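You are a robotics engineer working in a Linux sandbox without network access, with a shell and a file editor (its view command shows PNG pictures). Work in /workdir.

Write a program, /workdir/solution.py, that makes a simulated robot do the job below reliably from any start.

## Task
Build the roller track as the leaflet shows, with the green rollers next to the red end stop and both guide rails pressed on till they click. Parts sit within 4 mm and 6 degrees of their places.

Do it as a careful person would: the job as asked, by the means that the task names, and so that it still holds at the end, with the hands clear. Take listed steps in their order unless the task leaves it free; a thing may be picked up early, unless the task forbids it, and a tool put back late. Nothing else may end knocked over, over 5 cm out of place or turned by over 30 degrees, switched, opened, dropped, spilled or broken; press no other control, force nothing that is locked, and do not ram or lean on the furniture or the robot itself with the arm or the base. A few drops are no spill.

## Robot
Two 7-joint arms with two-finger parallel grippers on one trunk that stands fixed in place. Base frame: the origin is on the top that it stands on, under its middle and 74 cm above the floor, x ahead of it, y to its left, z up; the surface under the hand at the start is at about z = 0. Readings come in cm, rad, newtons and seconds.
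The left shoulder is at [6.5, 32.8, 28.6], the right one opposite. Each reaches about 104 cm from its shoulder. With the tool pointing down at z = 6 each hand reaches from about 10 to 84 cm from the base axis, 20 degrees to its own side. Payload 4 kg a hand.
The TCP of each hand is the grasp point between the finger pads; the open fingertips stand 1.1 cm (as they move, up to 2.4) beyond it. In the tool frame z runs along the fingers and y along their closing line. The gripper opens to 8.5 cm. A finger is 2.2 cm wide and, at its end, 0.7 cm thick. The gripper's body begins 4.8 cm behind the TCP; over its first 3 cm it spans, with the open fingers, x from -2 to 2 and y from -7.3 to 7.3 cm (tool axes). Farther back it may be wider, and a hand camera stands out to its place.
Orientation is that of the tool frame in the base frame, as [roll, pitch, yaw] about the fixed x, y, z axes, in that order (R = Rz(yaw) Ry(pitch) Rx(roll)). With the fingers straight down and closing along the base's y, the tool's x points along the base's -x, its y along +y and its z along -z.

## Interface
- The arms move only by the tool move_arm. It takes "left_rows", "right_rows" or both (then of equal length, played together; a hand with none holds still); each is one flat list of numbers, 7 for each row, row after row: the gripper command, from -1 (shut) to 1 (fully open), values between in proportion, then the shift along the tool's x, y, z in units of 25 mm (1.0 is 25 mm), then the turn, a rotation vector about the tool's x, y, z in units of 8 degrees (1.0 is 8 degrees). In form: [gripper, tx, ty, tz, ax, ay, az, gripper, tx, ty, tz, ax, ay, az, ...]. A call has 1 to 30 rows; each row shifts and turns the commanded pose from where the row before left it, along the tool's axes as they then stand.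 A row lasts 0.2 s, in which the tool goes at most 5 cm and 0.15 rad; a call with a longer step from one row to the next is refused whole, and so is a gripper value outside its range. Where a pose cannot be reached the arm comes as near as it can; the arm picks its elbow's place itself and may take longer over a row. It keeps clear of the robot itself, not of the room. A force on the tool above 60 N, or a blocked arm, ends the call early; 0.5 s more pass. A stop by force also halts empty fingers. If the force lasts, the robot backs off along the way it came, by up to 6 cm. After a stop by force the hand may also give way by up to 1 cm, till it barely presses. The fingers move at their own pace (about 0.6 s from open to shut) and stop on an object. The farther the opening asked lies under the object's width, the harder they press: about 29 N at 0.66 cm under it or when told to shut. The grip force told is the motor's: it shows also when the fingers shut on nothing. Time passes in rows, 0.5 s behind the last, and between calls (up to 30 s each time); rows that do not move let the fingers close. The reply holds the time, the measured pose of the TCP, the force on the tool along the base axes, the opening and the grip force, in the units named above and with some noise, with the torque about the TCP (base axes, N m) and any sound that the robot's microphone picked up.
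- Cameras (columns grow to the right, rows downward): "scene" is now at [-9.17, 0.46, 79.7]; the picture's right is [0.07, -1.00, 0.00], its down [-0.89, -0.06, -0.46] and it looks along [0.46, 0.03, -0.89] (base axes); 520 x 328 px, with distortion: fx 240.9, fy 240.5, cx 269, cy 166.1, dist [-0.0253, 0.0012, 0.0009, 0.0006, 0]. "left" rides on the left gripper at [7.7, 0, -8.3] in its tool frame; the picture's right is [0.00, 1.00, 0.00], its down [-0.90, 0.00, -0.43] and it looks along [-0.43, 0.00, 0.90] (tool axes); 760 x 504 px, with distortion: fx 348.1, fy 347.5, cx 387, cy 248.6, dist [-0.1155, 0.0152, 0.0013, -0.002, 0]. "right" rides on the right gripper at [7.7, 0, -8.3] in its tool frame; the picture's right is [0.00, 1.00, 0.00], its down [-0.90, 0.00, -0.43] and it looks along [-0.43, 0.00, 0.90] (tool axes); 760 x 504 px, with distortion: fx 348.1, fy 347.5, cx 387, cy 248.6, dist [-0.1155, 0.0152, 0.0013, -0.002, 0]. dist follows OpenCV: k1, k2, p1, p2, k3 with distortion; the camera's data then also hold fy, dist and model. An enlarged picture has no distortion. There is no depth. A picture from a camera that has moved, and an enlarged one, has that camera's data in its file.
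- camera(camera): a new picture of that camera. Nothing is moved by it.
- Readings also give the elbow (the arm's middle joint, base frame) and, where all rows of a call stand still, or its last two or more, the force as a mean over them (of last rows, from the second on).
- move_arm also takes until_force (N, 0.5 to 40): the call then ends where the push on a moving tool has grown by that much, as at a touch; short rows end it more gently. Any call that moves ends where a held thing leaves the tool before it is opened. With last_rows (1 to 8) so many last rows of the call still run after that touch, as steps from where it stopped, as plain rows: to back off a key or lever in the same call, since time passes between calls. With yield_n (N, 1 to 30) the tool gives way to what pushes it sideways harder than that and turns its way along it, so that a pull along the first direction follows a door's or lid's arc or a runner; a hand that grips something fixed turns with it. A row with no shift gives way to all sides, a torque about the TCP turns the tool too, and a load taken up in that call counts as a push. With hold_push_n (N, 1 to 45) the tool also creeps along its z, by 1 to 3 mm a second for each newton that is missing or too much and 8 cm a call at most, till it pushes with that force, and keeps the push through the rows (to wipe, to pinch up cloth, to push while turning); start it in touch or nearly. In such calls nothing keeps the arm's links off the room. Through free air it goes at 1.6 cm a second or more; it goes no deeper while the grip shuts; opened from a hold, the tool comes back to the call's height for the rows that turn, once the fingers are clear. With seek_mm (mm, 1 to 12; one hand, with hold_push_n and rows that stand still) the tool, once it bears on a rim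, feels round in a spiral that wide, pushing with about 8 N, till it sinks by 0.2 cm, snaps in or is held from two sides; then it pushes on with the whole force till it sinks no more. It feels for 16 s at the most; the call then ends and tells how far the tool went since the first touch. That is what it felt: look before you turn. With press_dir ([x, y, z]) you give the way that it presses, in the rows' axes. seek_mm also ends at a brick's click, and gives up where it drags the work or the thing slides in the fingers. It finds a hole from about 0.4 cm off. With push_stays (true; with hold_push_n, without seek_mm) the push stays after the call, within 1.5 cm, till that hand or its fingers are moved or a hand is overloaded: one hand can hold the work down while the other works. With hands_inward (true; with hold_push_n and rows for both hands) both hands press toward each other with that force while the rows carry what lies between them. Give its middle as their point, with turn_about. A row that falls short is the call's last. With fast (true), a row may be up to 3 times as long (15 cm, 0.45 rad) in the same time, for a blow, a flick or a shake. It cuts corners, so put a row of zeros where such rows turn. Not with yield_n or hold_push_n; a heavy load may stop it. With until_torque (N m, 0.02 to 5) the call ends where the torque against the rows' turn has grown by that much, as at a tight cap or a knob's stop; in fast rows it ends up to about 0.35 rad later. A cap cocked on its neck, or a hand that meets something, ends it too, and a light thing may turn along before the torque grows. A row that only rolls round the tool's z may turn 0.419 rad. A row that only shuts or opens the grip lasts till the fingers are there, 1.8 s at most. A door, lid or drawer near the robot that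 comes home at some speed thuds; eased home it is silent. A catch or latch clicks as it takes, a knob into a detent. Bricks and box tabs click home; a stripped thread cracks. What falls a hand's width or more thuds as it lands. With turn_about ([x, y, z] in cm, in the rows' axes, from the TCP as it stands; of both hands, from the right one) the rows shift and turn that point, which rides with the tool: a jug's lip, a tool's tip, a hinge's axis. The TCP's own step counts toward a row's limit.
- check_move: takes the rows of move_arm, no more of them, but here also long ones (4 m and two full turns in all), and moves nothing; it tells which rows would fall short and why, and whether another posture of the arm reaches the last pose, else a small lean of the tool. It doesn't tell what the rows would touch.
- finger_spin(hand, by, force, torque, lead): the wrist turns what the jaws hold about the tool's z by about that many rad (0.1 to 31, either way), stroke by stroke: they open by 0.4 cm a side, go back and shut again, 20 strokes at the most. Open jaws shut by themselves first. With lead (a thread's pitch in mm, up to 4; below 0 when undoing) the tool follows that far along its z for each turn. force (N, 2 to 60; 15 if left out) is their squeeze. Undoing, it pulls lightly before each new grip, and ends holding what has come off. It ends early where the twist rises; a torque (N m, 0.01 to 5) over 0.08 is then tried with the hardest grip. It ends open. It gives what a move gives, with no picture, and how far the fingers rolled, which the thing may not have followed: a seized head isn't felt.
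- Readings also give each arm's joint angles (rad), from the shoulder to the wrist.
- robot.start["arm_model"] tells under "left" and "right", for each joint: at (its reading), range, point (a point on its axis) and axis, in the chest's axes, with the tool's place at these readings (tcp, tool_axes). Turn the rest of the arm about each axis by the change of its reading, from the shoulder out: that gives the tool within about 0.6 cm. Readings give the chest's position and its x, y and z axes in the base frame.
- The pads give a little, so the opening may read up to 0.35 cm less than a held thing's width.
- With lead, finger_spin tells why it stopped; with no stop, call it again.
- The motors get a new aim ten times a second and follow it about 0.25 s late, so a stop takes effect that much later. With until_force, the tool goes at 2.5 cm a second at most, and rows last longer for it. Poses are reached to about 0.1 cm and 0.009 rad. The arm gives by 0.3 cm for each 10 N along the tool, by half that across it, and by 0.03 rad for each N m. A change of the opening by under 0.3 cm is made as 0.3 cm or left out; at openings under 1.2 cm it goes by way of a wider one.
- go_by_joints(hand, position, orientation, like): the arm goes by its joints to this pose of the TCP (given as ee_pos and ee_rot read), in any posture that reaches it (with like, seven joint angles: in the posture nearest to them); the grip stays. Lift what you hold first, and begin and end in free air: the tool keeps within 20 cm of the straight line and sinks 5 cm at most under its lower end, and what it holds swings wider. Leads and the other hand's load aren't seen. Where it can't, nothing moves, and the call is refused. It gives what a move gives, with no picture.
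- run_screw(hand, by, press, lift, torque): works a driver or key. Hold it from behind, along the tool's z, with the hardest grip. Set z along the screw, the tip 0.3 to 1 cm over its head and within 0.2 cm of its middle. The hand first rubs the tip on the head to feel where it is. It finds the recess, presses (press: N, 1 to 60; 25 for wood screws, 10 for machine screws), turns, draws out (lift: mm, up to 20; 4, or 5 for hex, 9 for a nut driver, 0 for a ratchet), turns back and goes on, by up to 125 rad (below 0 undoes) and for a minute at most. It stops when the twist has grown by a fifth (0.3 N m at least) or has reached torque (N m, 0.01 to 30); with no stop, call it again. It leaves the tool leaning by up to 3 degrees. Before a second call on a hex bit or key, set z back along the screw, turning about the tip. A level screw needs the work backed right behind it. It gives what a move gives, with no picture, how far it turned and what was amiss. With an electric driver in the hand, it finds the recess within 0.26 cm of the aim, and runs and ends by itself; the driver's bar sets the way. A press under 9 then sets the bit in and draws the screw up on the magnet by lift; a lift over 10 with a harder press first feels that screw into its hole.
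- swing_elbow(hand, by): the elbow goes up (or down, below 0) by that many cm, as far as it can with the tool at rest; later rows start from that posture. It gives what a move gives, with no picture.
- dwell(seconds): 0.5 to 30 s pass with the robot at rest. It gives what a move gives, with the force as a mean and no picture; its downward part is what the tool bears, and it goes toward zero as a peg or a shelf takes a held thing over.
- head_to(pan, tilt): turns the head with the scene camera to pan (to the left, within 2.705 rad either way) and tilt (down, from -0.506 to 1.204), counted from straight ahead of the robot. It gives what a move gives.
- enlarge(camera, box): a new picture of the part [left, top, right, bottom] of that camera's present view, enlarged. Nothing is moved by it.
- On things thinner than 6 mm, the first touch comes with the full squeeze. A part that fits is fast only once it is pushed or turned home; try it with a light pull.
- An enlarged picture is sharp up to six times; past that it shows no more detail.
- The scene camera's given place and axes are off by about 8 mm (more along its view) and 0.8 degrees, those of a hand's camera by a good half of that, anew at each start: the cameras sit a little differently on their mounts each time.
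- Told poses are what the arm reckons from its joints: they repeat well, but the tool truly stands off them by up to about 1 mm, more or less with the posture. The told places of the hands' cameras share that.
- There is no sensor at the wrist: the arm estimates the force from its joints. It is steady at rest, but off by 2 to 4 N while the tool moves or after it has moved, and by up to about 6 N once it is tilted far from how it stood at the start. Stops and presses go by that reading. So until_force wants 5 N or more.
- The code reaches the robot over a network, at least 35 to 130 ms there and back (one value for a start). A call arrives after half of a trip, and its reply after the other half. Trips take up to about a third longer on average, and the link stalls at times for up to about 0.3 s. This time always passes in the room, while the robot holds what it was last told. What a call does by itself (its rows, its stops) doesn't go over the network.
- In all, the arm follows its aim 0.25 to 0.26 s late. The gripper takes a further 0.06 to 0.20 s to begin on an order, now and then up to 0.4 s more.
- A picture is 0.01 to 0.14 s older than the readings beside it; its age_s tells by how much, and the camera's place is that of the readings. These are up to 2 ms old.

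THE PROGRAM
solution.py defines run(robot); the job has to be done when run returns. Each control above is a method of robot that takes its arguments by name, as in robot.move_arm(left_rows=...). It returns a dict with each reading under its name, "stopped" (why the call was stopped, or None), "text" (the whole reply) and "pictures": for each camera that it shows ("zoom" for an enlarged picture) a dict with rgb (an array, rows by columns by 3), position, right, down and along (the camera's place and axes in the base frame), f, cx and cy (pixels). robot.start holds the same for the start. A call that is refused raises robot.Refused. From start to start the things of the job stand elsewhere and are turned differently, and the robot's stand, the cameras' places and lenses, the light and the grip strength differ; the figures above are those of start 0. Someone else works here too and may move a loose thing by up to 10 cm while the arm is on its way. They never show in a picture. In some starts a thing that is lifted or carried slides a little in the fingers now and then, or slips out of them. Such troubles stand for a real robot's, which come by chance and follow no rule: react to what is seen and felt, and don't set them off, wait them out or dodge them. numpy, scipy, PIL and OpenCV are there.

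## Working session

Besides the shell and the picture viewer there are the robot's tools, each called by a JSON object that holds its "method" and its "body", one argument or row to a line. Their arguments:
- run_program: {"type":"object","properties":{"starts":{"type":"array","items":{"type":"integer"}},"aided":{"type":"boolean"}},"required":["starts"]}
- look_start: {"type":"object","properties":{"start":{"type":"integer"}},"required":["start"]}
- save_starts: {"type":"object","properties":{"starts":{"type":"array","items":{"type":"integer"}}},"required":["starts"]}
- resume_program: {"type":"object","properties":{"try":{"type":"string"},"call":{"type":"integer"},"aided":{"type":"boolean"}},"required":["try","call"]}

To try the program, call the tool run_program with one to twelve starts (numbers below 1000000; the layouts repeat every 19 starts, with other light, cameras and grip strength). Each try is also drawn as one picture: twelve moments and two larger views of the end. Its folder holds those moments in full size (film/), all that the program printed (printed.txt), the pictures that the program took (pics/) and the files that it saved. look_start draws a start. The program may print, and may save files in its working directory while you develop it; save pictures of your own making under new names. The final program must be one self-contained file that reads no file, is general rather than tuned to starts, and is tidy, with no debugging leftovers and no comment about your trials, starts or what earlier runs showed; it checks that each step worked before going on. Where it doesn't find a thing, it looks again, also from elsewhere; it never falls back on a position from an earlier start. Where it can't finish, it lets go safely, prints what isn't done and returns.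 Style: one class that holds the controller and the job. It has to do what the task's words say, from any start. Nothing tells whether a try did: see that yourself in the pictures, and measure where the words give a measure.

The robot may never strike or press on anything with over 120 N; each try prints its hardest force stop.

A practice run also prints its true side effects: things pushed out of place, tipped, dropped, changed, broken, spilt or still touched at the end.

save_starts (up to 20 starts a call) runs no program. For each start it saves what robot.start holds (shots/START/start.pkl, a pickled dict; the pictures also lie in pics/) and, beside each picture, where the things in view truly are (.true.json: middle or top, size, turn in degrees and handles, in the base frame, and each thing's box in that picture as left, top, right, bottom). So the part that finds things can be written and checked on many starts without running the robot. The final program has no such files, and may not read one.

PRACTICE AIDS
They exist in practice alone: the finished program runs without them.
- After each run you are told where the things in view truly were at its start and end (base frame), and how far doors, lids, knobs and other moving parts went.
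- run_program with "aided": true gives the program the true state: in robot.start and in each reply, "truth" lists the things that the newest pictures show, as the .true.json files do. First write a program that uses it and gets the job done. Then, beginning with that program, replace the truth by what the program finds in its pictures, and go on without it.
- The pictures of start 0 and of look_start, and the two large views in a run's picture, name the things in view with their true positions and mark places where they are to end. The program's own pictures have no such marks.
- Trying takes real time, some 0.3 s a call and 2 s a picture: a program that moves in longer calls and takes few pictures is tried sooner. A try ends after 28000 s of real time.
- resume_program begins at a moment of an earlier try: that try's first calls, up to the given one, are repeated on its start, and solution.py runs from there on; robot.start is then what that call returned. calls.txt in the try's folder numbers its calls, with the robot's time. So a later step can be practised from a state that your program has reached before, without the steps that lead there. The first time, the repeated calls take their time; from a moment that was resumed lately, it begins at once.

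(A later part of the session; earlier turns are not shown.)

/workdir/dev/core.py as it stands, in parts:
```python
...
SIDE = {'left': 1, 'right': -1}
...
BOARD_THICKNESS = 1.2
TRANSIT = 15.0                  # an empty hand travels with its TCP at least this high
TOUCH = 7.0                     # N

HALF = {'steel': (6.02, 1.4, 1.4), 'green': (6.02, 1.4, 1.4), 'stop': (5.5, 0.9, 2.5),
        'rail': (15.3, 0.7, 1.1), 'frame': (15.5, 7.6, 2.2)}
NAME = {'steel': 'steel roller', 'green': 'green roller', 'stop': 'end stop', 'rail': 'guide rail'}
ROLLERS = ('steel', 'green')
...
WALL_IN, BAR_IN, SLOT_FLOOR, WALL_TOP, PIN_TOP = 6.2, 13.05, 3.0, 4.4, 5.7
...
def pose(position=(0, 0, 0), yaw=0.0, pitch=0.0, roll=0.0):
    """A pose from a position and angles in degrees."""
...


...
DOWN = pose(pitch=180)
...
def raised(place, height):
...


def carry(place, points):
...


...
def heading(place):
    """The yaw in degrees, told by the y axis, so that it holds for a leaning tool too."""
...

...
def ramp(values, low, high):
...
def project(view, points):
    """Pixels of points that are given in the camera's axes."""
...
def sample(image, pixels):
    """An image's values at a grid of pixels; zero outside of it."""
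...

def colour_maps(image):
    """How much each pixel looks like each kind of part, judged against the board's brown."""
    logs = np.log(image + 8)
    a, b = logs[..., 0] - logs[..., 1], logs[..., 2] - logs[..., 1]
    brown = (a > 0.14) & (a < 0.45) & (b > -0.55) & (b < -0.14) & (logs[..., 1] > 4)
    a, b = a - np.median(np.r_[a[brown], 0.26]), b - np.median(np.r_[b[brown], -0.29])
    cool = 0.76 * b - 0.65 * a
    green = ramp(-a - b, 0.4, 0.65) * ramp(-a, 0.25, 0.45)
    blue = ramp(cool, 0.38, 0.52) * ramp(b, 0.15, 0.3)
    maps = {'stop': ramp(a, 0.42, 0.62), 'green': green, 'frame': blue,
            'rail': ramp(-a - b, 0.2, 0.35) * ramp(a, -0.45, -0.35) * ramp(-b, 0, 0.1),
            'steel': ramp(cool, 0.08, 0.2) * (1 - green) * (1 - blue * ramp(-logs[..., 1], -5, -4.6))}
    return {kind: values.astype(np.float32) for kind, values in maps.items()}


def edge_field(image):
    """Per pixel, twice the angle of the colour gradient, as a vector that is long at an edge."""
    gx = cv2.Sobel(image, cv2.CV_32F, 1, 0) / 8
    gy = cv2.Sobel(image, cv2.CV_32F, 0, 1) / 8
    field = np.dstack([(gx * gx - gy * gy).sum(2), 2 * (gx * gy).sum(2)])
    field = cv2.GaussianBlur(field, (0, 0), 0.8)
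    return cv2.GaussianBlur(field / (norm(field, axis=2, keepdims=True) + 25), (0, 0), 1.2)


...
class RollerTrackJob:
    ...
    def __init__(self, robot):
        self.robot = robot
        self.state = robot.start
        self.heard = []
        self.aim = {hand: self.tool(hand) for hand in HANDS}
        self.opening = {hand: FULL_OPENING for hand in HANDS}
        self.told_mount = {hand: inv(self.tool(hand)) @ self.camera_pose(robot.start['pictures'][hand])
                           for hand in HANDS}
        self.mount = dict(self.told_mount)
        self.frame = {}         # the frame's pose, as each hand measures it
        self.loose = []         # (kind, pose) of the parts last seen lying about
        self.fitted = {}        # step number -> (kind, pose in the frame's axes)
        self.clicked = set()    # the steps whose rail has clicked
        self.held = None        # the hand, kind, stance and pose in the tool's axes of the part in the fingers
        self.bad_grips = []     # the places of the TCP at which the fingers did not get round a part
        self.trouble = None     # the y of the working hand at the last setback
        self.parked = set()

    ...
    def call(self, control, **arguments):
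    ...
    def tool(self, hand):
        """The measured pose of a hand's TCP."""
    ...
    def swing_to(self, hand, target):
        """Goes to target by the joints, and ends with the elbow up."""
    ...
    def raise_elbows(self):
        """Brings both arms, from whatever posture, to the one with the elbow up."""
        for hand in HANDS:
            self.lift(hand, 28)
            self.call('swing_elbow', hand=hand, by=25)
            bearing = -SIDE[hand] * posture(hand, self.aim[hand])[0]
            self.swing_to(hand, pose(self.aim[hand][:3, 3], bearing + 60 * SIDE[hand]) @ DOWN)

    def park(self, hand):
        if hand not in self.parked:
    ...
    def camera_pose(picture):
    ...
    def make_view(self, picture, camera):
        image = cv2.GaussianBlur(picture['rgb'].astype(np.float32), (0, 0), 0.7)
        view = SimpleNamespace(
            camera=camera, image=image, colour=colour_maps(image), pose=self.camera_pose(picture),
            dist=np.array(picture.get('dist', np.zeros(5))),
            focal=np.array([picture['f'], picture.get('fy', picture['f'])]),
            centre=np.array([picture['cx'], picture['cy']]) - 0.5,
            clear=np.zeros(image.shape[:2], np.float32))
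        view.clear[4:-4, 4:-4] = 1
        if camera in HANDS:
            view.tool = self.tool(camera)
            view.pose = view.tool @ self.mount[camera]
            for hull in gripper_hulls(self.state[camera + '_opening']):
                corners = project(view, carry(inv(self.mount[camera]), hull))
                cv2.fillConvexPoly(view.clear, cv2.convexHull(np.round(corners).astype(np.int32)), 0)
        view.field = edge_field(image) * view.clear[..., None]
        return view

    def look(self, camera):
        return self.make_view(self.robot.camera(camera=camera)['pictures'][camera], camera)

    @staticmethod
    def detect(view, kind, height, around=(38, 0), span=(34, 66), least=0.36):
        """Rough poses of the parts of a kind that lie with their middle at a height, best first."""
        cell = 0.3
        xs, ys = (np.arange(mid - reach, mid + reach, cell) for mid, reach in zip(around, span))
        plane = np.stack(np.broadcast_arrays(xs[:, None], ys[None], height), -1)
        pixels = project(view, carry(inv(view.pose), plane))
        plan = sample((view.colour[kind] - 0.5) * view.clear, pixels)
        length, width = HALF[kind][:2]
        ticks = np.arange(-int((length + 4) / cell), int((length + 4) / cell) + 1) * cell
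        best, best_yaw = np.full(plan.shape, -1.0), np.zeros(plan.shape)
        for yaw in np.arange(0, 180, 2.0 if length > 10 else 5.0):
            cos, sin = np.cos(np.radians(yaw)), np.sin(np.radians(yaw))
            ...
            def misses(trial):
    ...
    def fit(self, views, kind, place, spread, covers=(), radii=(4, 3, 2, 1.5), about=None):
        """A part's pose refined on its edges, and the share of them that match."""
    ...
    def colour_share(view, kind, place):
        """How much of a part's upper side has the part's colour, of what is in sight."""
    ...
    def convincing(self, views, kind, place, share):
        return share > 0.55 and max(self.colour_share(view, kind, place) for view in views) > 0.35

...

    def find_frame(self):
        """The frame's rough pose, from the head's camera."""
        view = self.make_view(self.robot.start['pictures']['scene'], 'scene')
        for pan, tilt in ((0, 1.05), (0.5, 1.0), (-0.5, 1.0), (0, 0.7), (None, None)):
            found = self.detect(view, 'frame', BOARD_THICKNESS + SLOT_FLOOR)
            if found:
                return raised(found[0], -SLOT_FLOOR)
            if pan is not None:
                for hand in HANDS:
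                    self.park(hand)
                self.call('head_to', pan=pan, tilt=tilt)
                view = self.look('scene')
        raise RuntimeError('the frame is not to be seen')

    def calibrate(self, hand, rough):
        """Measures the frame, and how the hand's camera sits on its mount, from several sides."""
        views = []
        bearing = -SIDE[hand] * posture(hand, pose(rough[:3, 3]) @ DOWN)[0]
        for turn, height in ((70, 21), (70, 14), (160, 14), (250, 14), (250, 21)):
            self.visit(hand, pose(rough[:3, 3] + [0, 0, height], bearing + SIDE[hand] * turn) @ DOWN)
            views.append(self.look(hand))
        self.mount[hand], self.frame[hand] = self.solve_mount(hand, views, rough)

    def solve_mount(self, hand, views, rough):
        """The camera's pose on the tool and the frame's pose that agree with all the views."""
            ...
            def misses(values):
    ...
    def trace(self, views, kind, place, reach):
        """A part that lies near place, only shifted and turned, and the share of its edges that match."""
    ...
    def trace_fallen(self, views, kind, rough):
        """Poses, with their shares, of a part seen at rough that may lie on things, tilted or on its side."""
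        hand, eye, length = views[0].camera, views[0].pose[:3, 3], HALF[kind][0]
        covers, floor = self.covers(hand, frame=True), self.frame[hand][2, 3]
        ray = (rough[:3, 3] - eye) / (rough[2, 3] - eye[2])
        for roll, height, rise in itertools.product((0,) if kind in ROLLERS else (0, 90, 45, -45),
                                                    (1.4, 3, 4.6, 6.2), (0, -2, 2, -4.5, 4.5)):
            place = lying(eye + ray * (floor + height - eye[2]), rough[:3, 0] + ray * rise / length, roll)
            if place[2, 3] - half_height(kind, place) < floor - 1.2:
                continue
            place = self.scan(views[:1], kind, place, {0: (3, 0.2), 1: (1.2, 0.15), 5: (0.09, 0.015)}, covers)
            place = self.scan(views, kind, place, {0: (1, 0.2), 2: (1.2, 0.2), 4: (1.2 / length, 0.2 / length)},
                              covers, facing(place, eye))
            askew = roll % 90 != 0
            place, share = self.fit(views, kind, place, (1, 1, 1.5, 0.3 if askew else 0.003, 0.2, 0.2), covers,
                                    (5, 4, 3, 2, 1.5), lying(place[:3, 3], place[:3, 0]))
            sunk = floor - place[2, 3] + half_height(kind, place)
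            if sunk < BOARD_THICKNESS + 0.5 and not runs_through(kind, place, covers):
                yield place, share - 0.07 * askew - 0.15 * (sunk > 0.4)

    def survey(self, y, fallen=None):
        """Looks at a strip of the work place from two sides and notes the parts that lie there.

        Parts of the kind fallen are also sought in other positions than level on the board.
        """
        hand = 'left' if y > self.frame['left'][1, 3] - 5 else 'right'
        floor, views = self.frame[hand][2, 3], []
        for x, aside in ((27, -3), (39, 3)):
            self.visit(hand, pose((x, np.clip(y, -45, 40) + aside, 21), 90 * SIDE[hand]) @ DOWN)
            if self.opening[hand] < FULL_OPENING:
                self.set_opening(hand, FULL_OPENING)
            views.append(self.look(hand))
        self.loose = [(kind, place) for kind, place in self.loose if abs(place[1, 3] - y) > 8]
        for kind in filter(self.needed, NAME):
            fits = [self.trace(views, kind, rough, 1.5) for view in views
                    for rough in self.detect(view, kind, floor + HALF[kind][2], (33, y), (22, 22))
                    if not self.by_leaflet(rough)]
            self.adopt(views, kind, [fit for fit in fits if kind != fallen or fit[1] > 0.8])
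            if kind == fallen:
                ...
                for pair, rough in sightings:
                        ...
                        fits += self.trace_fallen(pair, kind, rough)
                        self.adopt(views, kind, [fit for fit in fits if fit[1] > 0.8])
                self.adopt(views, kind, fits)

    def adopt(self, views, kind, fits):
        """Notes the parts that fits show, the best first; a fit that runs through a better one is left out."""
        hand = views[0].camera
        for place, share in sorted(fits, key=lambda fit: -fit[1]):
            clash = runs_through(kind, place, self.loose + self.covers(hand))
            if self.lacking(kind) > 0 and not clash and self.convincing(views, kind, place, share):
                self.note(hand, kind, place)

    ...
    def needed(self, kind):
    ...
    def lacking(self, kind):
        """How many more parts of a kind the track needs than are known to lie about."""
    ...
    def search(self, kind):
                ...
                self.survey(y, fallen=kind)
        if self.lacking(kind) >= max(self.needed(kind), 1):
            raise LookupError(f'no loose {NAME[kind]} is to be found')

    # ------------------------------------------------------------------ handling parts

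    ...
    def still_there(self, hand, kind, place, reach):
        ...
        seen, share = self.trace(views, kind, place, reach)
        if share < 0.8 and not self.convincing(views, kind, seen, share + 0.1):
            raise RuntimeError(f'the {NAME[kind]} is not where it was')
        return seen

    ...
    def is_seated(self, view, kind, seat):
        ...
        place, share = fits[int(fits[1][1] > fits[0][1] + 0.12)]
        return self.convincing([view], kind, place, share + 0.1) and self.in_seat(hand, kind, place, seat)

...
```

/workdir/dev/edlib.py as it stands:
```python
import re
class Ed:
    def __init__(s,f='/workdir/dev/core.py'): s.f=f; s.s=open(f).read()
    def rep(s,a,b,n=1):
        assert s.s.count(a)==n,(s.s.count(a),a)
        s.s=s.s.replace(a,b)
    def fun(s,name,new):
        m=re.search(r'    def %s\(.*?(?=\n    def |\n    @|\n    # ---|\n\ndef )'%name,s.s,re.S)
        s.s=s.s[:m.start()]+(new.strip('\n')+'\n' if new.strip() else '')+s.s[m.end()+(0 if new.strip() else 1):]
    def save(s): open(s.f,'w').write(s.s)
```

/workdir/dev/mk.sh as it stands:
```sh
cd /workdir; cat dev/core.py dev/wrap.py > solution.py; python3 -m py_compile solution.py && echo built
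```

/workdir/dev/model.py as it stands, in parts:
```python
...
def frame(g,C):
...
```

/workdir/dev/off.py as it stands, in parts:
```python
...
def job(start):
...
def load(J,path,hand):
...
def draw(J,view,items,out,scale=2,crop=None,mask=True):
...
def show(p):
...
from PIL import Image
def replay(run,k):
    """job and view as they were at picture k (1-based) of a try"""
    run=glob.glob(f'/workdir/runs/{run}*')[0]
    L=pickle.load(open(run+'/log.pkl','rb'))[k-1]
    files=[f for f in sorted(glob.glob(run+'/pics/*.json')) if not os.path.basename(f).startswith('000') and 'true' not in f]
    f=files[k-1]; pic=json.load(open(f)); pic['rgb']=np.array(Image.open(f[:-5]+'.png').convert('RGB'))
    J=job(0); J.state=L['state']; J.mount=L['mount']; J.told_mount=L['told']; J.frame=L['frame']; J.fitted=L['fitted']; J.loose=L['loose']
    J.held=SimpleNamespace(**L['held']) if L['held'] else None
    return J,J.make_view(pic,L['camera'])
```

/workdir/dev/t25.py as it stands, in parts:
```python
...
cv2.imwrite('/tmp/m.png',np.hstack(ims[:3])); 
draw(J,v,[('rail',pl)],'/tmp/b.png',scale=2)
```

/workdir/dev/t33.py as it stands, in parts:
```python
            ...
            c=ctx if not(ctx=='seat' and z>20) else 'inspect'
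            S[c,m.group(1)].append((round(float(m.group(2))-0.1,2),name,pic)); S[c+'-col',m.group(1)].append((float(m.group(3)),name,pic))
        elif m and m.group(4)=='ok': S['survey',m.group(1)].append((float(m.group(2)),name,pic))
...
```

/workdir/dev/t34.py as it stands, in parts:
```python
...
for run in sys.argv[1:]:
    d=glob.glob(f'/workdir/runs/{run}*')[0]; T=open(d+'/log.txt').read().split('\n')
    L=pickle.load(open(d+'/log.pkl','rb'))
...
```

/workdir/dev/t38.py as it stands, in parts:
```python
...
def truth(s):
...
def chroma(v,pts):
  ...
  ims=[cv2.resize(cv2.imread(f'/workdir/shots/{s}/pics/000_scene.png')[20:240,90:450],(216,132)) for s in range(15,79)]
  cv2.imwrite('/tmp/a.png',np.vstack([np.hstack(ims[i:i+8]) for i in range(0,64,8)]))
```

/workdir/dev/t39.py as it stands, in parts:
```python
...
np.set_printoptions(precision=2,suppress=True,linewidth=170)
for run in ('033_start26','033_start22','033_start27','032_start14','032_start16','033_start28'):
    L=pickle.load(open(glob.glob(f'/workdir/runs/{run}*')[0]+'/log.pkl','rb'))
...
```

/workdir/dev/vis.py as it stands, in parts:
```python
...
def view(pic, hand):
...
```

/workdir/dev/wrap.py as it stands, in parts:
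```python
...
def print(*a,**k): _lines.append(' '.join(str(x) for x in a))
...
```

```bash
cd /workdir/dev; export OMP_NUM_THREADS=1; cp core.py core_v7.py; cat > e45.py <<'E'
from edlib import *
import re
e=Ed()
a=e.s.index('def colour_maps(image):'); b=e.s.index('def edge_field(image):')
e.s=e.s[:a]+'''def tones(image):
    """Per pixel, the logarithms of red to green, of blue to green and of green itself."""
    red, green, blue = np.moveaxis(np.log(image + 8), -1, 0)
    return np.stack([red - green, blue - green, green], -1)


def coolness(tone):
    return 0.76 * tone[..., 1] - 0.65 * tone[..., 0]


def typical(samples, tone):
    """The middle tone of those samples whose hue is near that of a tone."""
    near = norm(samples[..., :2] - tone[:2], axis=-1) < 0.09
    return np.median(np.vstack([samples[near], [tone] * 300]), axis=0)


def colour_maps(tone):
    """How much each pixel looks like each kind of part, given its tone less that of the board."""
    a, b, brightness = np.moveaxis(tone, -1, 0)
    green = ramp(-a - b, 0.4, 0.65) * ramp(-a, 0.25, 0.45)
    blue = ramp(coolness(tone), 0.38, 0.52) * ramp(b, 0.15, 0.3)
    maps = {'stop': ramp(a, 0.42, 0.62), 'green': green, 'frame': blue,
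            'rail': ramp(-a - b, 0.2, 0.35) * ramp(a, -0.45, -0.35) * ramp(-b, 0, 0.1),
            'steel': ramp(coolness(tone), 0.08, 0.2) * (1 - green) * (1 - blue * ramp(-brightness, -0.4, 0))}
    return {kind: values.astype(np.float32) for kind, values in maps.items()}


'''+e.s[b:]
e.rep('''            camera=camera, image=image, colour=colour_maps(image), pose=self.camera_pose(picture),
            dist=np.array(picture.get('dist', np.zeros(5))),
''','''            camera=camera, image=image, pose=self.camera_pose(picture),
            dist=np.array(picture.get('dist', np.zeros(5))),
''')
e.rep('''        view.field = edge_field(image) * view.clear[..., None]
        return view
''','''        view.field = edge_field(image) * view.clear[..., None]
        tone = tones(image)
        if camera not in self.board:
            self.board[camera] = self.board_tone(view, tone)
        view.colour = colour_maps(tone - typical(tone, self.board[camera]))
        return view

    @staticmethod
    def board_tone(view, tone):
        """The tone of the brown board in a wide view: the warmest one that covers much of the work place."""
        plane = np.stack(np.broadcast_arrays(*np.ogrid[18:48:0.4, -36:36:0.4], BOARD_THICKNESS), -1)
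        pixels = project(view, carry(inv(view.pose), plane))
        samples = sample(tone, pixels)[sample(view.clear, pixels) > 0.99]
        if len(samples) < 1000:
            raise RuntimeError(f'the {view.camera} camera does not see the work place')
        by_warmth = samples[np.argsort(coolness(samples))]
        return typical(samples, np.median(by_warmth[len(samples) // 5:2 * len(samples) // 5], axis=0))
''')
e.rep('''        self.frame = {}         # the frame's pose, as each hand measures it
''','''        self.board = {}         # the board's tone, as each camera shows it
        self.frame = {}         # the frame's pose, as each hand measures it
''')
e.rep('''        self.trouble = None     # the y''','''        self.misses = []        # the places at which a part was expected and not found
        self.trouble = None     # the y''')
e.fun('find_frame','''
    def find_frame(self):
        """The frame's rough pose, from the head's camera."""
        for pan, tilt in ((0, 1.05), (0.5, 1.0), (-0.5, 1.0), (0, 0.8)):
            self.call('head_to', pan=pan, tilt=tilt)
            self.board.pop('scene', None)
            found = self.detect(self.look('scene'), 'frame', BOARD_THICKNESS + SLOT_FLOOR)
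            if found:
                return raised(found[0], -SLOT_FLOOR)
        raise RuntimeError('the frame is not to be seen')
''')
e.rep('''            self.swing_to(hand, pose(self.aim[hand][:3, 3], bearing + 60 * SIDE[hand]) @ DOWN)
''','''            self.swing_to(hand, pose(self.aim[hand][:3, 3], bearing + 60 * SIDE[hand]) @ DOWN)
            self.park(hand)
''')
e.rep('''"""Brings both arms, from whatever posture, to the one with the elbow up."""''','''"""Brings both arms, from whatever posture, to the one with the elbow up, and out of the head's view."""''')
e.rep('''        views = []
        bearing =''','''        views = []
        self.board.pop(hand, None)
        bearing =''')
e.rep('''                yield place, share - 0.07 * askew - 0.15 * (sunk > 0.4)''','''                yield place, share - 0.07 * (askew or kind in ROLLERS) - 0.15 * (sunk > 0.4)''')
e.rep('''            if self.lacking(kind) > 0 and not clash and self.convincing(views, kind, place, share):
''','''            disproved = share < 0.8 and any(norm(spot - place[:3, 3]) < 3 for spot in self.misses)
            if self.lacking(kind) > 0 and not (clash or disproved) and self.convincing(views, kind, place, share):
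''')
e.rep('''        """Notes the parts that fits show, the best first; a fit that runs through a better one is left out."""
''','''        """Notes the parts that fits show, the best first.

        Left out are a fit that runs through a better one and a weak fit at a place where nothing was found before.
        """
''')
e.rep('''        if self.lacking(kind) >= max(self.needed(kind), 1):
            raise LookupError(f'no loose {NAME[kind]} is to be found')
''','''        if self.lacking(kind) >= max(self.needed(kind), 1):
            problem, self.misses = RuntimeError if self.misses else LookupError, []
            raise problem(f'no loose {NAME[kind]} is to be found')
''')
e.rep('''            raise RuntimeError(f'the {NAME[kind]} is not where it was')
''','''            self.misses.append(place[:3, 3])
            raise RuntimeError(f'the {NAME[kind]} is not where it was')
''')
e.save()
E
python3 e45.py; awk 'length>120{print FILENAME":"FNR": "length}' core.py; grep -n "000_left" -c /dev/null; python3 - <<'E'
import pickle,numpy as np
P=[pickle.load(open(f'/workdir/shots/{s}/start.pkl','rb')) for s in range(79)]
for k in ('left_ee_pos','right_ee_pos','left_elbow','right_elbow'):
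    a=np.array([p[k] for p in P]); print(k,a.min(0),a.max(0))
print([k for k in P[0] if 'head' in k])
a=np.array([p[[k for k in P[0] if 'head' in k][0]] for p in P]); print(a.min(0),a.max(0))
a=np.array([p['pictures']['scene']['position'] for p in P]); print(a.min(0),a.max(0))
E
```

```text
0
left_ee_pos [35.24 28.07 26.25] [53.06 56.57 37.13]
right_ee_pos [ 36.86 -10.99  26.44] [53.62  1.79 37.14]
left_elbow [11.   19.82 59.1 ] [29.3 58.3 70.3]
right_elbow [ 14.19 -31.61  63.1 ] [ 29.62 -21.41  69.7 ]
['head pan, tilt']
[-0.279  0.906] [0.257 1.201]
[-10.21  -2.26  78.95] [-8.08  1.75 81.12]
```

```bash
cd /workdir/dev; export OMP_NUM_THREADS=1; cat > e46.py <<'E'
from edlib import *
e=Ed()
e.rep('''            problem, self.misses = RuntimeError if self.misses else LookupError, []
            raise problem(f'no loose {NAME[kind]} is to be found')
''','''            if not self.misses:
                raise LookupError(f'no loose {NAME[kind]} is to be found')
            self.misses.clear()
            raise RuntimeError(f'no loose {NAME[kind]} is clearly to be seen')
''')
e.save()
e=Ed('/workdir/dev/off.py')
e.rep('''    J=job(0); J.state=L['state']''','''    J=job(0)
    if learn:
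        log=pickle.load(open(run+'/log.pkl','rb'))
        k0=[i for i,x in enumerate(log,1) if x['camera']==L['camera']][0]
        key=(run,k0,id(alter))
        if key not in _B: _B[key]=replay(os.path.basename(run),k0,False,alter)[0].board
        J.board=dict(_B[key])
    if alter: pic['rgb']=alter(pic['rgb'])
    J.state=L['state']''')
e.rep('def replay(run,k):','_B={}\ndef replay(run,k,learn=True,alter=None):')
e.save()
E
python3 e46.py; cat > t40.py <<'E'
from t38 import *
import core
np.set_printoptions(precision=2,suppress=True,linewidth=170)
def scored(J,v,kind,h,**k):
    out=[]
    for least in (0.8,0.7,0.6,0.5,0.43,0.36):
        for p in J.detect(v,kind,h,least=least,**k)[len(out):]: out.append((least,p))
        if kind=='frame' and out: break
    return out
for s in range(79):
    J=job(s); T=truth(s); c=np.array([t for t in T if 'frame' in t['name']][0]['centre'])
    v=J.make_view(J.robot.start['pictures']['scene'],'scene')
    pts=[(c[0]+x,c[1]+y,1.2) for x in np.arange(-10,11,2) for y in (-2,0,2,-12,-14,-16,-18,-20,-22)]
    ref=np.median(chroma(v,pts),0)
    f=scored(J,v,'frame',4.2)
    msg=f'{s} dtone {J.board["scene"]-ref} frame '+(f'{f[0][0]} err {norm(f[0][1][:2,3]-c[:2]):.1f}' if f else 'NONE')
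    bad=not f or f[0][0]<0.6 or norm(f[0][1][:2,3]-c[:2])>2.5 or norm((J.board["scene"]-ref)[:2])>0.04
    if s%3==0 or bad:
      for kind,w in (('steel','steel'),('green','green'),('stop','stop'),('rail','rail')):
        D=J.detect(v,kind,1.2+HALF[kind][2]); tr=[np.array(t['centre']) for t in T if w in t['name'] and 'centre' in t]
        hit=sum(any(norm(d[:2,3]-t[:2])<3.5 for d in D) for t in tr); msg+=f' {kind} {hit}/{len(tr)}+{len(D)-hit}'; bad|=hit<len(tr)
    if bad or s in(21,41,45): print(msg,flush=True)
E
time python3 t40.py
```

```text
11 dtone [ 0.   -0.01 -0.08] frame 0.8 err 2.5 steel 4/4+4 green 2/2+0 stop 1/1+0 rail 2/2+0
12 dtone [ 0.   -0.   -0.09] frame 0.7 err 2.6 steel 4/4+4 green 2/2+0 stop 1/1+0 rail 2/2+0
21 dtone [-0.    0.01 -0.25] frame 0.8 err 1.7 steel 4/4+4 green 2/2+0 stop 1/1+0 rail 2/2+0
41 dtone [-0.    0.   -0.14] frame 0.8 err 0.4
45 dtone [ 0.   -0.01 -0.15] frame 0.8 err 0.0 steel 4/4+4 green 2/2+0 stop 1/1+0 rail 2/2+0
64 dtone [-0.    0.   -0.07] frame 0.43 err 1.2 steel 4/4+4 green 2/2+0 stop 1/1+0 rail 2/2+0
real	2m30.654s
user	2m29.581s
sys	0m0.535s
```

```bash
cd /workdir/dev; export OMP_NUM_THREADS=1; cat > t41.py <<'E'
from off import *
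import sys,re
def caster(g):
    return lambda im: np.clip(im*np.array(g),0,255).astype(np.uint8)
keep=[]
for run,g in eval(sys.argv[1]):
    alter=caster(g); keep.append(alter)
    d=glob.glob(f'/workdir/runs/{run}*')[0]; L=pickle.load(open(d+'/log.pkl','rb')); T=open(d+'/log.txt').read()
    msg=f'{run[4:]} {g}'
    for ks,h in ((range(1,6),'left'),(range(6,11),'right')):
        V=[replay(run,k,True,alter) for k in ks]; J=V[0][0]
        rough=pose(np.r_[V[0][1].tool[:2,3],1.2])
        sh=[]; f=J.adjust
        def ff(*a,**kw):
            r=f(*a,**kw); sh.append(r[1]); return r
        J.adjust=ff
        try: m,fr=J.solve_mount(h,[v for _,v in V],rough); msg+=f' | cal {max(sh[-2:]):.2f} {norm(fr[:3,3]-L[12]["frame"][h][:3,3]):.2f} {heading(fr):.1f}'
        except RuntimeError as e: msg+=f' | FAIL {max(sh[-2:]):.2f}'
    for k in [int(x) for x in re.findall(r'SURVEY \(.*\) \{\}\n(?:.*\n)*?.*PIC (\d+)',T)][:3]:
        (J,v1),(_,v2)=replay(run,k,True,alter),replay(run,k+1,True,alter)
        J.loose=[]; J.fitted={}; y=v1.tool[1,3]+3; pics=[v1,v2]; J.visit=lambda *a:None; J.look=lambda h:pics.pop(0); out=[]
        c=J.convincing
        def cc(views,kind,place,share):
            r=c(views,kind,place,share)
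            if r or share>0.45: out.append(f'{kind[:3]}{"" if r else "-NO"}({share:.2f},{max(J.colour_share(v,kind,place) for v in views):.1f})')
            return r
        J.convincing=cc; J.survey(y); msg+=f'\n     y{y:.0f} '+' '.join(out)
    print(msg,flush=True)
E
time python3 t41.py "[('033_start26',(1,1,1)),('033_start26',(0.68,0.65,0.62)),('032_start16',(1.3,1.4,1.55)),('033_start27',(1.08,1,0.9)),('032_start14',(0.58,0.65,0.72)),('033_start22',(0.7,0.7,0.7)),('020_start9',(1.1,1,0.92))]"
```

```text
start26 (1, 1, 1) | cal 0.78 0.00 -0.4 | cal 0.77 0.00 -0.0
     y34 ste(0.70,1.0) ste(0.64,1.0) gre(0.71,1.0) sto(0.84,1.0)
     y34 ste(0.85,1.0) ste(0.74,1.0) gre(0.79,1.0) sto(0.97,1.0)
     y-29 ste(0.82,1.0) ste(0.80,1.0) gre(0.79,1.0) rai(0.99,1.0) rai(0.96,1.0)
start26 (0.68, 0.65, 0.62) | cal 0.76 0.00 -0.4 | cal 0.73 0.00 -0.0
     y34 ste(0.69,1.0) ste(0.63,1.0) gre(0.69,1.0) sto(0.79,1.0)
     y34 ste(0.85,1.0) ste(0.74,1.0) gre(0.79,1.0) sto(0.98,1.0)
     y-29 ste(0.82,1.0) ste(0.76,1.0) gre(0.79,1.0) rai(0.99,1.0) rai(0.96,1.0)
start16 (1.3, 1.4, 1.55) | cal 0.76 0.00 0.3 | cal 0.79 0.00 -0.3
     y37 ste(0.71,1.0) ste(0.71,1.0) gre(0.68,1.0) sto(0.91,1.0)
     y-29 ste(0.82,1.0) ste(0.75,1.0) gre(0.84,1.0) rai(0.93,0.7)Traceback (most recent call last):
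  File "/workdir/dev/t41.py", line 12, in <module>
    rough=pose(np.r_[V[0][1].tool[:2,3],1.2])
                     ^^^^^^^^^^^^
AttributeError: 'types.SimpleNamespace' object has no attribute 'tool'

real	1m33.298s
user	1m21.056s
sys	0m14.584s
```

```bash
cd /workdir/dev; export OMP_NUM_THREADS=1; sed -i "s/for ks,h in ((range(1,6),'left'),(range(6,11),'right')):/for h in HANDS:\n        ks=[i for i,x in enumerate(L,1) if x['camera']==h][:5]/; s/L\[12\]/L[14]/" t41.py; time python3 t41.py "[('033_start27',(1.08,1,0.9)),('032_start14',(0.58,0.65,0.72)),('033_start22',(0.7,0.7,0.7)),('020_start9',(1.1,1,0.92)),('032_start16',(1.2,1.2,1.2))]"; cat > t42.py <<'E'
from off import *
alter=lambda im: np.clip(im*np.array((1.3,1.4,1.55)),0,255).astype(np.uint8)
rows=[]
for k in (14,15):
    J,v=replay('032_start16',k,True,alter)
    m=(np.dstack([v.colour['steel'],v.colour['green'],v.colour['rail']])*255).astype(np.uint8)
    rows.append(np.vstack([v.image.astype(np.uint8)[...,::-1],m]))
    for r in J.detect(v,'rail',2.3,(33,-29),(22,22)): print(k,show(r))
cv2.imwrite('/tmp/a.png',np.hstack(rows))
E
python3 t42.py
```

```text
start27 (1.08, 1, 0.9) | cal 0.77 0.00 0.1 | cal 0.75 0.00 0.1
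     y-35 ste(0.74,1.0) ste(0.63,1.0) gre(0.76,1.0) rai(0.93,1.0) rai(0.91,1.0)
     y30 ste(0.67,1.0) ste(0.59,1.0) gre(0.77,1.0) sto(0.92,1.0)
start14 (0.58, 0.65, 0.72) | cal 0.72 0.00 0.1 | cal 0.80 0.00 -0.0
     y36 ste(0.77,1.0) gre(0.65,1.0) sto(0.90,1.0)
     y-29 ste(0.81,1.0) ste(0.69,1.0) gre(0.78,1.0) rai(0.97,1.0) rai(0.94,1.0)
start22 (0.7, 0.7, 0.7) | cal 0.74 0.00 0.1 | cal 0.74 0.00 0.0
     y36 ste(0.76,1.0) ste(0.75,1.0) gre(0.73,1.0) sto(0.99,1.0)
     y-29 ste(0.82,1.0) ste(0.75,1.0) gre(0.87,1.0) rai(1.00,1.0) rai(0.98,1.0)
start9 (1.1, 1, 0.92) | cal 0.77 0.00 -0.2 | cal 0.82 0.00 0.2
     y37 ste(0.67,1.0) ste(0.66,1.0) gre(0.61,1.0) sto(0.93,1.0)
     y-27 ste(0.83,1.0) ste(0.79,1.0) gre(0.85,1.0) rai(1.00,1.0) rai(0.84,1.0)
start16 (1.2, 1.2, 1.2) | cal 0.77 0.00 0.3 | cal 0.80 0.00 -0.2
     y37 ste(0.74,1.0) ste(0.72,1.0) gre(0.66,1.0) sto(0.93,1.0)
     y-29 ste(0.84,1.0) ste(0.81,1.0) gre(0.84,1.0) rai-NO(0.96,0.3) rai(0.94,1.0)
14 (array([ 35. , -18.6,   2.3]), array([  0.,   0., 178.]))
15 (array([ 36.2, -18.6,   2.3]), array([  0.,   0., 178.]))
real	2m3.607s
user	1m46.528s
sys	0m20.465s
```

View /tmp/a.png

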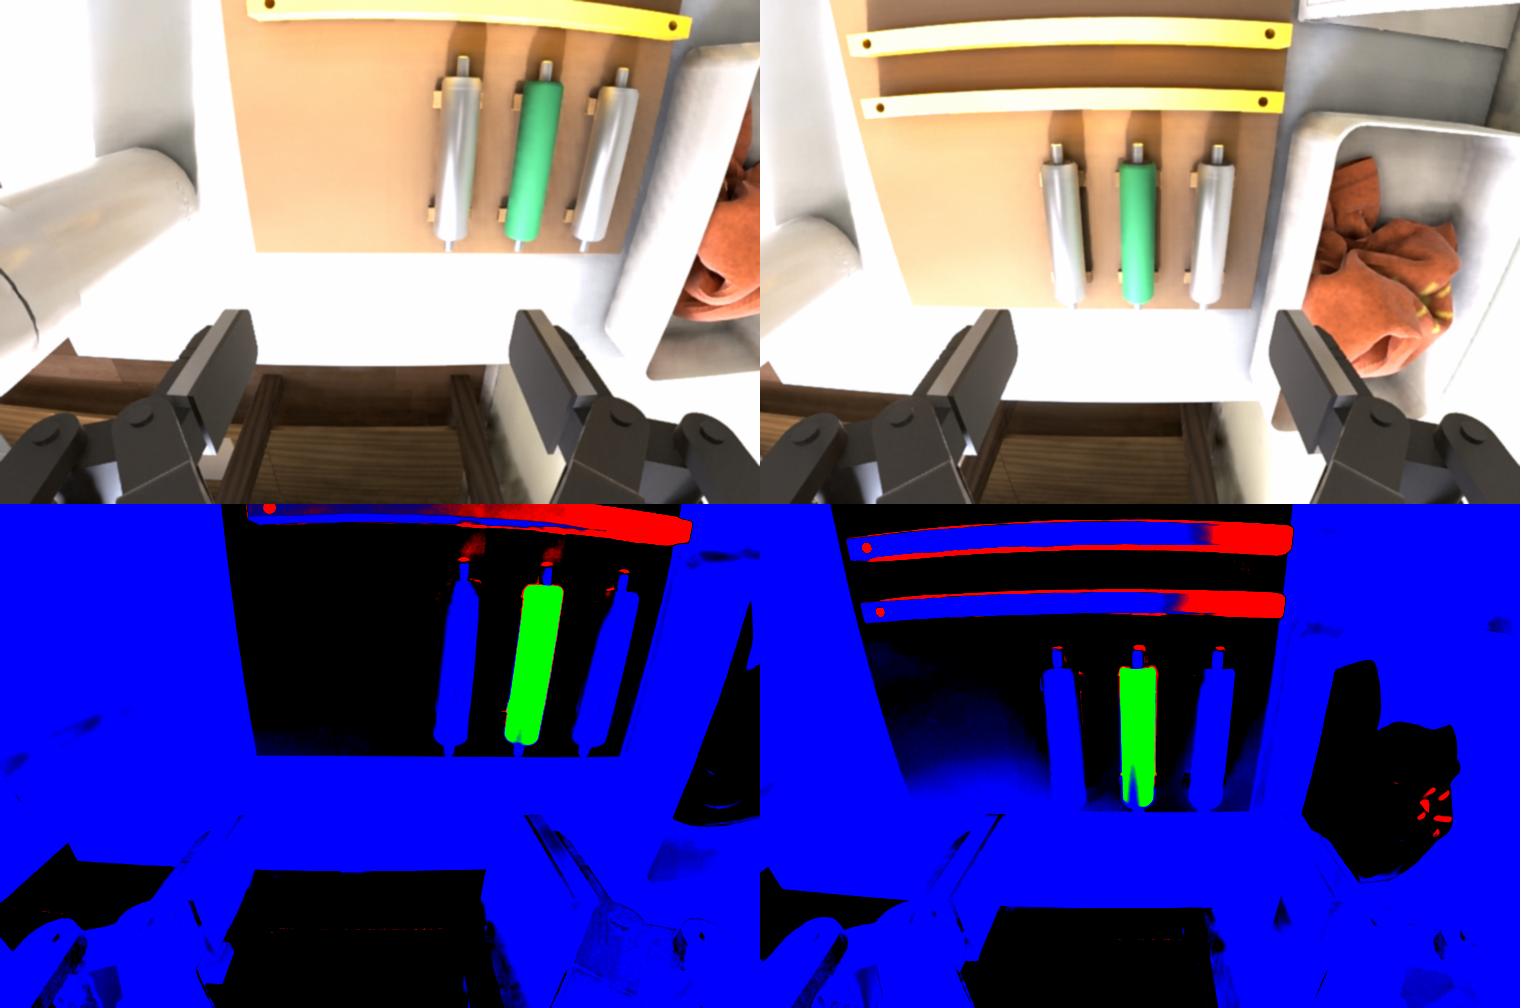

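```bash
cd /workdir/dev; export OMP_NUM_THREADS=1; cat > t43.py <<'E'
from off import *
import re
np.set_printoptions(precision=2,suppress=True,linewidth=170)
for run in ('033_start26','032_start14','020_start9','033_start27','033_start28'):
    d=glob.glob(f'/workdir/runs/{run}*')[0]; T=open(d+'/log.txt').read()
    for k in [int(x) for x in re.findall(r'SURVEY \(.*\) \{\}\n(?:.*\n)*?.*PIC (\d+)',T)][:2]:
        (J,v1),(_,v2)=replay(run,k),replay(run,k+1); dy=J.frame['left'][1,3]>12 and 0.001 or -5
        y=(35 if v1.camera=='left' else -29.5)+dy
        files=[f for f in sorted(glob.glob(d+'/pics/*.json')) if not os.path.basename(f).startswith('000') and 'true' not in f]
        print(run,k,v1.camera,'age',[json.load(open(files[i-1])).get('age_s') for i in (k,k+1)])
        for kind,x in (('steel',32.5),('green',38.5),('steel',44.5)):
            p=pose((x,y,2.6),90); out=''
            for vs in ([v1],[v2],[v1,v2]):
                q,s=J.trace(vs,kind,p,0.5); out+=f' | {q[:3,3]-p[:3,3]} {s:.2f}'
            print('   ',kind,out)
E
python3 t43.py
```

```text
033_start26 12 left age [0.084, 0.106]
    steel  | [ 0.05 -0.06 -0.  ] 0.89 | [ 0.03  0.08 -0.01] 0.78 | [ 0.04  0.07 -0.01] 0.65
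    green  | [ 0.06 -0.09  0.  ] 0.83 | [ 0.03  0.06 -0.  ] 0.88 | [0.04 0.02 0.01] 0.69
    steel  | [ 0.05 -0.13 -0.  ] 0.88 | [0.02 0.01 0.  ] 0.82 | [ 0.02 -0.01  0.02] 0.70
033_start26 14 left age [0.083, 0.094]
    steel  | [ 0.01 -0.04 -0.01] 0.88 | [-0.    0.06 -0.  ] 0.82 | [ 0.    0.04 -0.01] 0.73
    green  | [ 0.01 -0.06  0.  ] 0.82 | [ 0.    0.03 -0.01] 0.85 | [ 0.    0.01 -0.  ] 0.79
    steel  | [-0.01 -0.1  -0.  ] 0.80 | [ 0.   -0.03  0.  ] 0.81 | [ 0.   -0.04 -0.02] 0.84
032_start14 12 left age [0.026, 0.042]
    steel  | [0.07 0.04 0.  ] 0.72 | [0.39 0.05 0.01] 0.59 | [0.06 0.05 0.01] 0.69
    green  | [0.1  0.09 0.  ] 0.72 | [ 0.08  0.05 -0.  ] 0.66 | [0.08 0.06 0.03] 0.68
    steel  | [0.13 0.07 0.01] 0.72 | [0.06 0.09 0.01] 0.77 | [0.06 0.08 0.08] 0.77
032_start14 14 right age [0.022, 0.04]
    steel  | [ 0.02 -0.09  0.  ] 0.81 | [ 0.31 -0.01  0.  ] 0.68 | [-0.   -0.07  0.03] 0.73
    green  | [ 0.02 -0.09  0.01] 0.72 | [-0.02 -0.05 -0.  ] 0.86 | [-0.01 -0.06  0.05] 0.80
    steel  | [ 0.03 -0.1   0.01] 0.84 | [-0.03 -0.04  0.02] 0.83 | [-0.02 -0.07  0.06] 0.86
020_start9 12 left age [0.029, 0.031]
    steel  | [ 0.01 -0.   -0.  ] 0.74 | [0.34 0.09 0.01] 0.59 | [ 0.01  0.04 -0.02] 0.68
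    green  | [ 0.04 -0.01 -0.  ] 0.69 | [0.02 0.08 0.  ] 0.56 | [0.03 0.02 0.01] 0.61
    steel  | [ 0.05 -0.03  0.  ] 0.72 | [0.02 0.06 0.01] 0.61 | [ 0.02 -0.    0.04] 0.66
020_start9 14 right age [0.029, 0.044]
    steel  | [-0.04 -0.05 -0.  ] 0.80 | [-0.08 -0.07  0.  ] 0.74 | [-0.06 -0.05  0.03] 0.75
    green  | [-0.05 -0.04  0.01] 0.77 | [-0.06 -0.05  0.  ] 0.89 | [-0.05 -0.05  0.02] 0.84
    steel  | [-0.04 -0.02  0.02] 0.86 | [-0.07 -0.02  0.  ] 0.79 | [-0.07 -0.01  0.05] 0.83
033_start27 16 right age [0.034, 0.052]
    steel  | [-0.04 -0.1   0.  ] 0.64 | [ 0.34 -0.04 -0.  ] 0.68 | [-0.02 -0.09 -0.02] 0.60
    green  | [-0.03 -0.04 -0.01] 0.73 | [-0.   -0.08 -0.  ] 0.83 | [-0.01 -0.06 -0.04] 0.76
    steel  | [-0.02 -0.05  0.  ] 0.70 | [-0.   -0.05  0.01] 0.74 | [-0.   -0.05 -0.02] 0.73
033_start27 18 left age [0.049, 0.037]
    steel  | [-0.05 -0.03  0.  ] 0.56 | [0.31 0.03 0.01] 0.72 | [-0.04  0.01 -0.02] 0.59
    green  | [-0.01  0.01  0.01] 0.79 | [-0.04  0.03 -0.01] 0.70 | [-0.03  0.02  0.03] 0.75
    steel  | [0.   0.01 0.  ] 0.72 | [-0.05  0.05  0.  ] 0.69 | [-0.04  0.03  0.04] 0.68
033_start28 12 left age [0.042, 0.039]
    steel  | [-0.03 -0.02 -0.01] 0.76 | [-0.02  0.02 -0.  ] 0.65 | [-0.02  0.01 -0.02] 0.71
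    green  | [-0.01  0.   -0.01] 0.77 | [-0.01  0.01 -0.01] 0.81 | [-0.01  0.   -0.01] 0.79
    steel  | [-0.02 -0.01  0.  ] 0.82 | [ 0.   -0.01 -0.  ] 0.79 | [ 0.   -0.01 -0.02] 0.78
033_start28 14 right age [0.046, 0.047]
    steel  | [ 0.03 -0.01 -0.01] 0.77 | [ 0.02 -0.01  0.01] 0.64 | [ 0.02 -0.01  0.01] 0.74
    green  | [ 0.05 -0.02 -0.01] 0.80 | [ 0.04 -0.05 -0.  ] 0.90 | [ 0.04 -0.03  0.01] 0.86
    steel  | [ 0.07 -0.04  0.01] 0.79 | [ 0.03 -0.02  0.  ] 0.77 | [ 0.04 -0.03  0.04] 0.82
```

```bash
cd /workdir/dev; export OMP_NUM_THREADS=1; cat > e47.py <<'E'
from edlib import *
e=Ed()
e.rep('''TOUCH = 7.0                     # N
''','''TOUCH = 7.0                     # N
LIKELY, CLEAR = 0.5, 0.75       # shares of a part's edges that match in the pictures
''')
a=e.s.index('def colour_maps(tone):'); b=e.s.index('def edge_field(image):')
e.s=e.s[:a]+'''def colour_maps(tone, board):
    """How much each pixel looks like each kind of part, judged against the board's tone."""
    a, b, brightness = np.moveaxis(tone - board, -1, 0)
    cool = coolness(tone - board)
    green = ramp(-a - b, 0.4, 0.65) * ramp(-a, 0.25, 0.45)
    blue = ramp(cool, 0.38, 0.52) * ramp(b, 0.15, 0.3)
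    yellow = ramp(-a - b, 0.2, 0.35) * ramp(a, -0.45, -0.35) * ramp(-b, 0, 0.1)
    bleached = ramp(tone[..., 2], 5.4, 5.5) * ramp(-tone[..., 1], 0.08, 0.2) * (1 - green)
    maps = {'stop': ramp(a, 0.42, 0.62), 'green': green, 'frame': blue, 'rail': np.maximum(yellow, bleached),
            'steel': ramp(cool, 0.08, 0.2) * (1 - green) * (1 - blue * ramp(-brightness, -0.4, 0))}
    return {kind: values.astype(np.float32) for kind, values in maps.items()}


'''+e.s[b:]
e.rep("colour_maps(tone - typical(tone, self.board[camera]))","colour_maps(tone, typical(tone, self.board[camera]))")
e.rep("return share > 0.55 and max(self.colour_share","return share > LIKELY and max(self.colour_share")
e.rep("yield place, share - 0.07 * (askew or kind in ROLLERS) - 0.15 * (sunk > 0.4)","yield place, share - 0.05 - 0.07 * (askew or kind in ROLLERS) - 0.15 * (sunk > 0.4)")
e.rep("if kind != fallen or fit[1] > 0.8])","if kind != fallen or fit[1] > CLEAR])")
e.rep("[fit for fit in fits if fit[1] > 0.8])","[fit for fit in fits if fit[1] > CLEAR])")
e.rep("disproved = share < 0.8 and any(norm(spot - place[:3, 3]) < 3 for spot in self.misses)","disproved = share < CLEAR and any(norm(spot - place[:3, 3]) < 1.5 for spot in self.misses)")
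e.rep("if share < 0.8 and not self.convincing(views, kind, seen, share + 0.1):","if share < CLEAR and not self.convincing(views, kind, seen, share + 0.05):")
e.rep("return self.convincing([view], kind, place, share + 0.1) and","return self.convincing([view], kind, place, share + 0.05) and")
e.save()
E
python3 e47.py; awk 'length>120{print FILENAME":"FNR": "length}' core.py; time python3 t41.py "[('032_start16',(1.3,1.4,1.55)),('032_start14',(0.58,0.65,0.72)),('032_start16',(1.2,1.2,1.2)),('032_start16',(1.3,1.2,1.05))]"; sed -i 's/round(float(m.group(2))-0.1,2)/round(float(m.group(2))-0.05,2)/' t33.py; sh mk.sh
```

```text
start16 (1.3, 1.4, 1.55) | cal 0.76 0.00 0.3 | cal 0.79 0.00 -0.3
     y37 ste(0.71,1.0) ste(0.71,1.0) gre(0.68,1.0) sto(0.91,1.0)
     y-29 ste(0.82,1.0) ste(0.75,1.0) gre(0.84,1.0) rai-NO(0.98,0.3) rai(0.95,1.0)
start14 (0.58, 0.65, 0.72) | cal 0.72 0.00 0.1 | cal 0.80 0.00 -0.0
     y36 ste(0.77,1.0) gre(0.65,1.0) sto(0.90,1.0)
     y-29 ste(0.81,1.0) ste(0.69,1.0) gre(0.78,1.0) rai(0.97,1.0) rai(0.94,1.0)
start16 (1.2, 1.2, 1.2) | cal 0.77 0.00 0.3 | cal 0.80 0.00 -0.2
     y37 ste(0.74,1.0) ste(0.72,1.0) gre(0.66,1.0) sto(0.93,1.0)
     y-29 ste(0.84,1.0) ste(0.81,1.0) gre(0.84,1.0) rai(0.96,1.0) rai(0.95,1.0)
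start16 (1.3, 1.2, 1.05) | cal 0.77 0.00 0.3 | cal 0.80 0.00 -0.2
     y37 ste(0.74,1.0) ste(0.74,1.0) gre(0.66,1.0) sto(0.91,1.0)
     y-29 ste(0.85,1.0) ste(0.81,1.0) gre(0.86,1.0) rai(0.96,0.9) rai(0.95,0.9)
built
real	1m51.818s
user	1m36.626s
sys	0m18.103s
```

```bash
cd /workdir/dev; export OMP_NUM_THREADS=1; cat > t44.py <<'E'
from off import *
alter=lambda im: np.clip(im*np.array((0.58,0.65,0.72)),0,255).astype(np.uint8)
(J,v1),(_,v2)=replay('032_start14',12,True,alter),replay('032_start14',13,True,alter)
print(J.board)
it=[]
for v in (v1,v2):
    for r in J.detect(v,'steel',2.6,(33,36),(22,22)):
        p,s=J.trace([v1,v2],'steel',r,1.5); print(show(r),show(p),round(s,2))
        if abs(p[1,3]-35)<3: it.append(('steel',p))
draw(J,v1,it,'/tmp/a.png',scale=2,crop=(100,0,600,340)); draw(J,v2,it,'/tmp/b.png',scale=2,crop=(200,0,600,340))
cv2.imwrite('/tmp/a.png',np.hstack([cv2.imread('/tmp/a.png'),cv2.imread('/tmp/b.png')]))
E
python3 t44.py
```

```text
{'left': array([ 0.15398872, -0.22049499,  4.1048326 ], dtype=float32)}
(array([44.9, 35.3,  2.6]), array([ 0.,  0., 90.])) (array([44.557, 35.081,  2.68 ]), array([-0.000e+00, -3.000e-02,  9.018e+01])) 0.76
(array([32.6, 35.6,  2.6]), array([ 0.,  0., 90.])) (array([32.562, 35.054,  2.6  ]), array([-0.  , -0.  , 89.96])) 0.61
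(array([50. , 42.5,  2.6]), array([ 0.,  0., 85.])) (array([50.517, 41.803,  2.58 ]), array([-0.000e+00, -1.000e-02,  9.004e+01])) 0.09
(array([33.5, 48.2,  2.6]), array([0., 0., 0.])) (array([34.03 , 48.765,  2.578]), array([ 0.  , -0.  ,  0.23])) 0.14
(array([50. , 29. ,  2.6]), array([ 0.,  0., 90.])) (array([50.528, 28.282,  2.608]), array([ 0.  ,  0.  , 90.01])) 0.13
(array([24.2, 48.5,  2.6]), array([0., 0., 0.])) (array([26.302, 48.741,  2.576]), array([0.  , 0.  , 0.28])) 0.16
(array([39.2, 52.4,  2.6]), array([ 0.,  0., 70.])) (array([39.144, 51.88 ,  2.598]), array([ 0.  , -0.  , 66.17])) 0.03
(array([14.3, 26.3,  2.6]), array([ 0.,  0., 90.])) (array([14.805, 27.966,  2.576]), array([-0.000e+00,  1.000e-02,  8.812e+01])) 0.07
(array([44.6, 35. ,  2.6]), array([ 0.,  0., 90.])) (array([44.557, 35.081,  2.681]), array([-0.000e+00, -3.000e-02,  9.017e+01])) 0.77
(array([32.6, 35. ,  2.6]), array([ 0.,  0., 90.])) (array([32.562, 35.054,  2.6  ]), array([-0.  , -0.  , 89.96])) 0.61
(array([28.4, 48.5,  2.6]), array([0., 0., 0.])) (array([26.302, 48.741,  2.576]), array([0.  , 0.  , 0.28])) 0.16
(array([50.3, 39.5,  2.6]), array([ 0.,  0., 90.])) (array([50.52 , 37.916,  2.573]), array([-0.  ,  0.  , 89.95])) 0.12
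(array([37.7, 48.5,  2.6]), array([0., 0., 0.])) (array([35.727, 48.778,  2.576]), array([ 0.  , -0.  ,  0.27])) 0.13
(array([50. , 52.1,  2.6]), array([ 0.,  0., 95.])) (array([50.405, 49.769,  2.594]), array([-0.000e+00, -1.000e-02,  9.849e+01])) 0.15
(array([47. , 48.8,  2.6]), array([0., 0., 5.])) (array([44.962, 48.826,  2.593]), array([ 0.  ,  0.01, -0.01])) 0.21
(array([50.3, 30.2,  2.6]), array([ 0.,  0., 90.])) (array([50.528, 28.273,  2.607]), array([ 0.  , -0.  , 90.07])) 0.12
```

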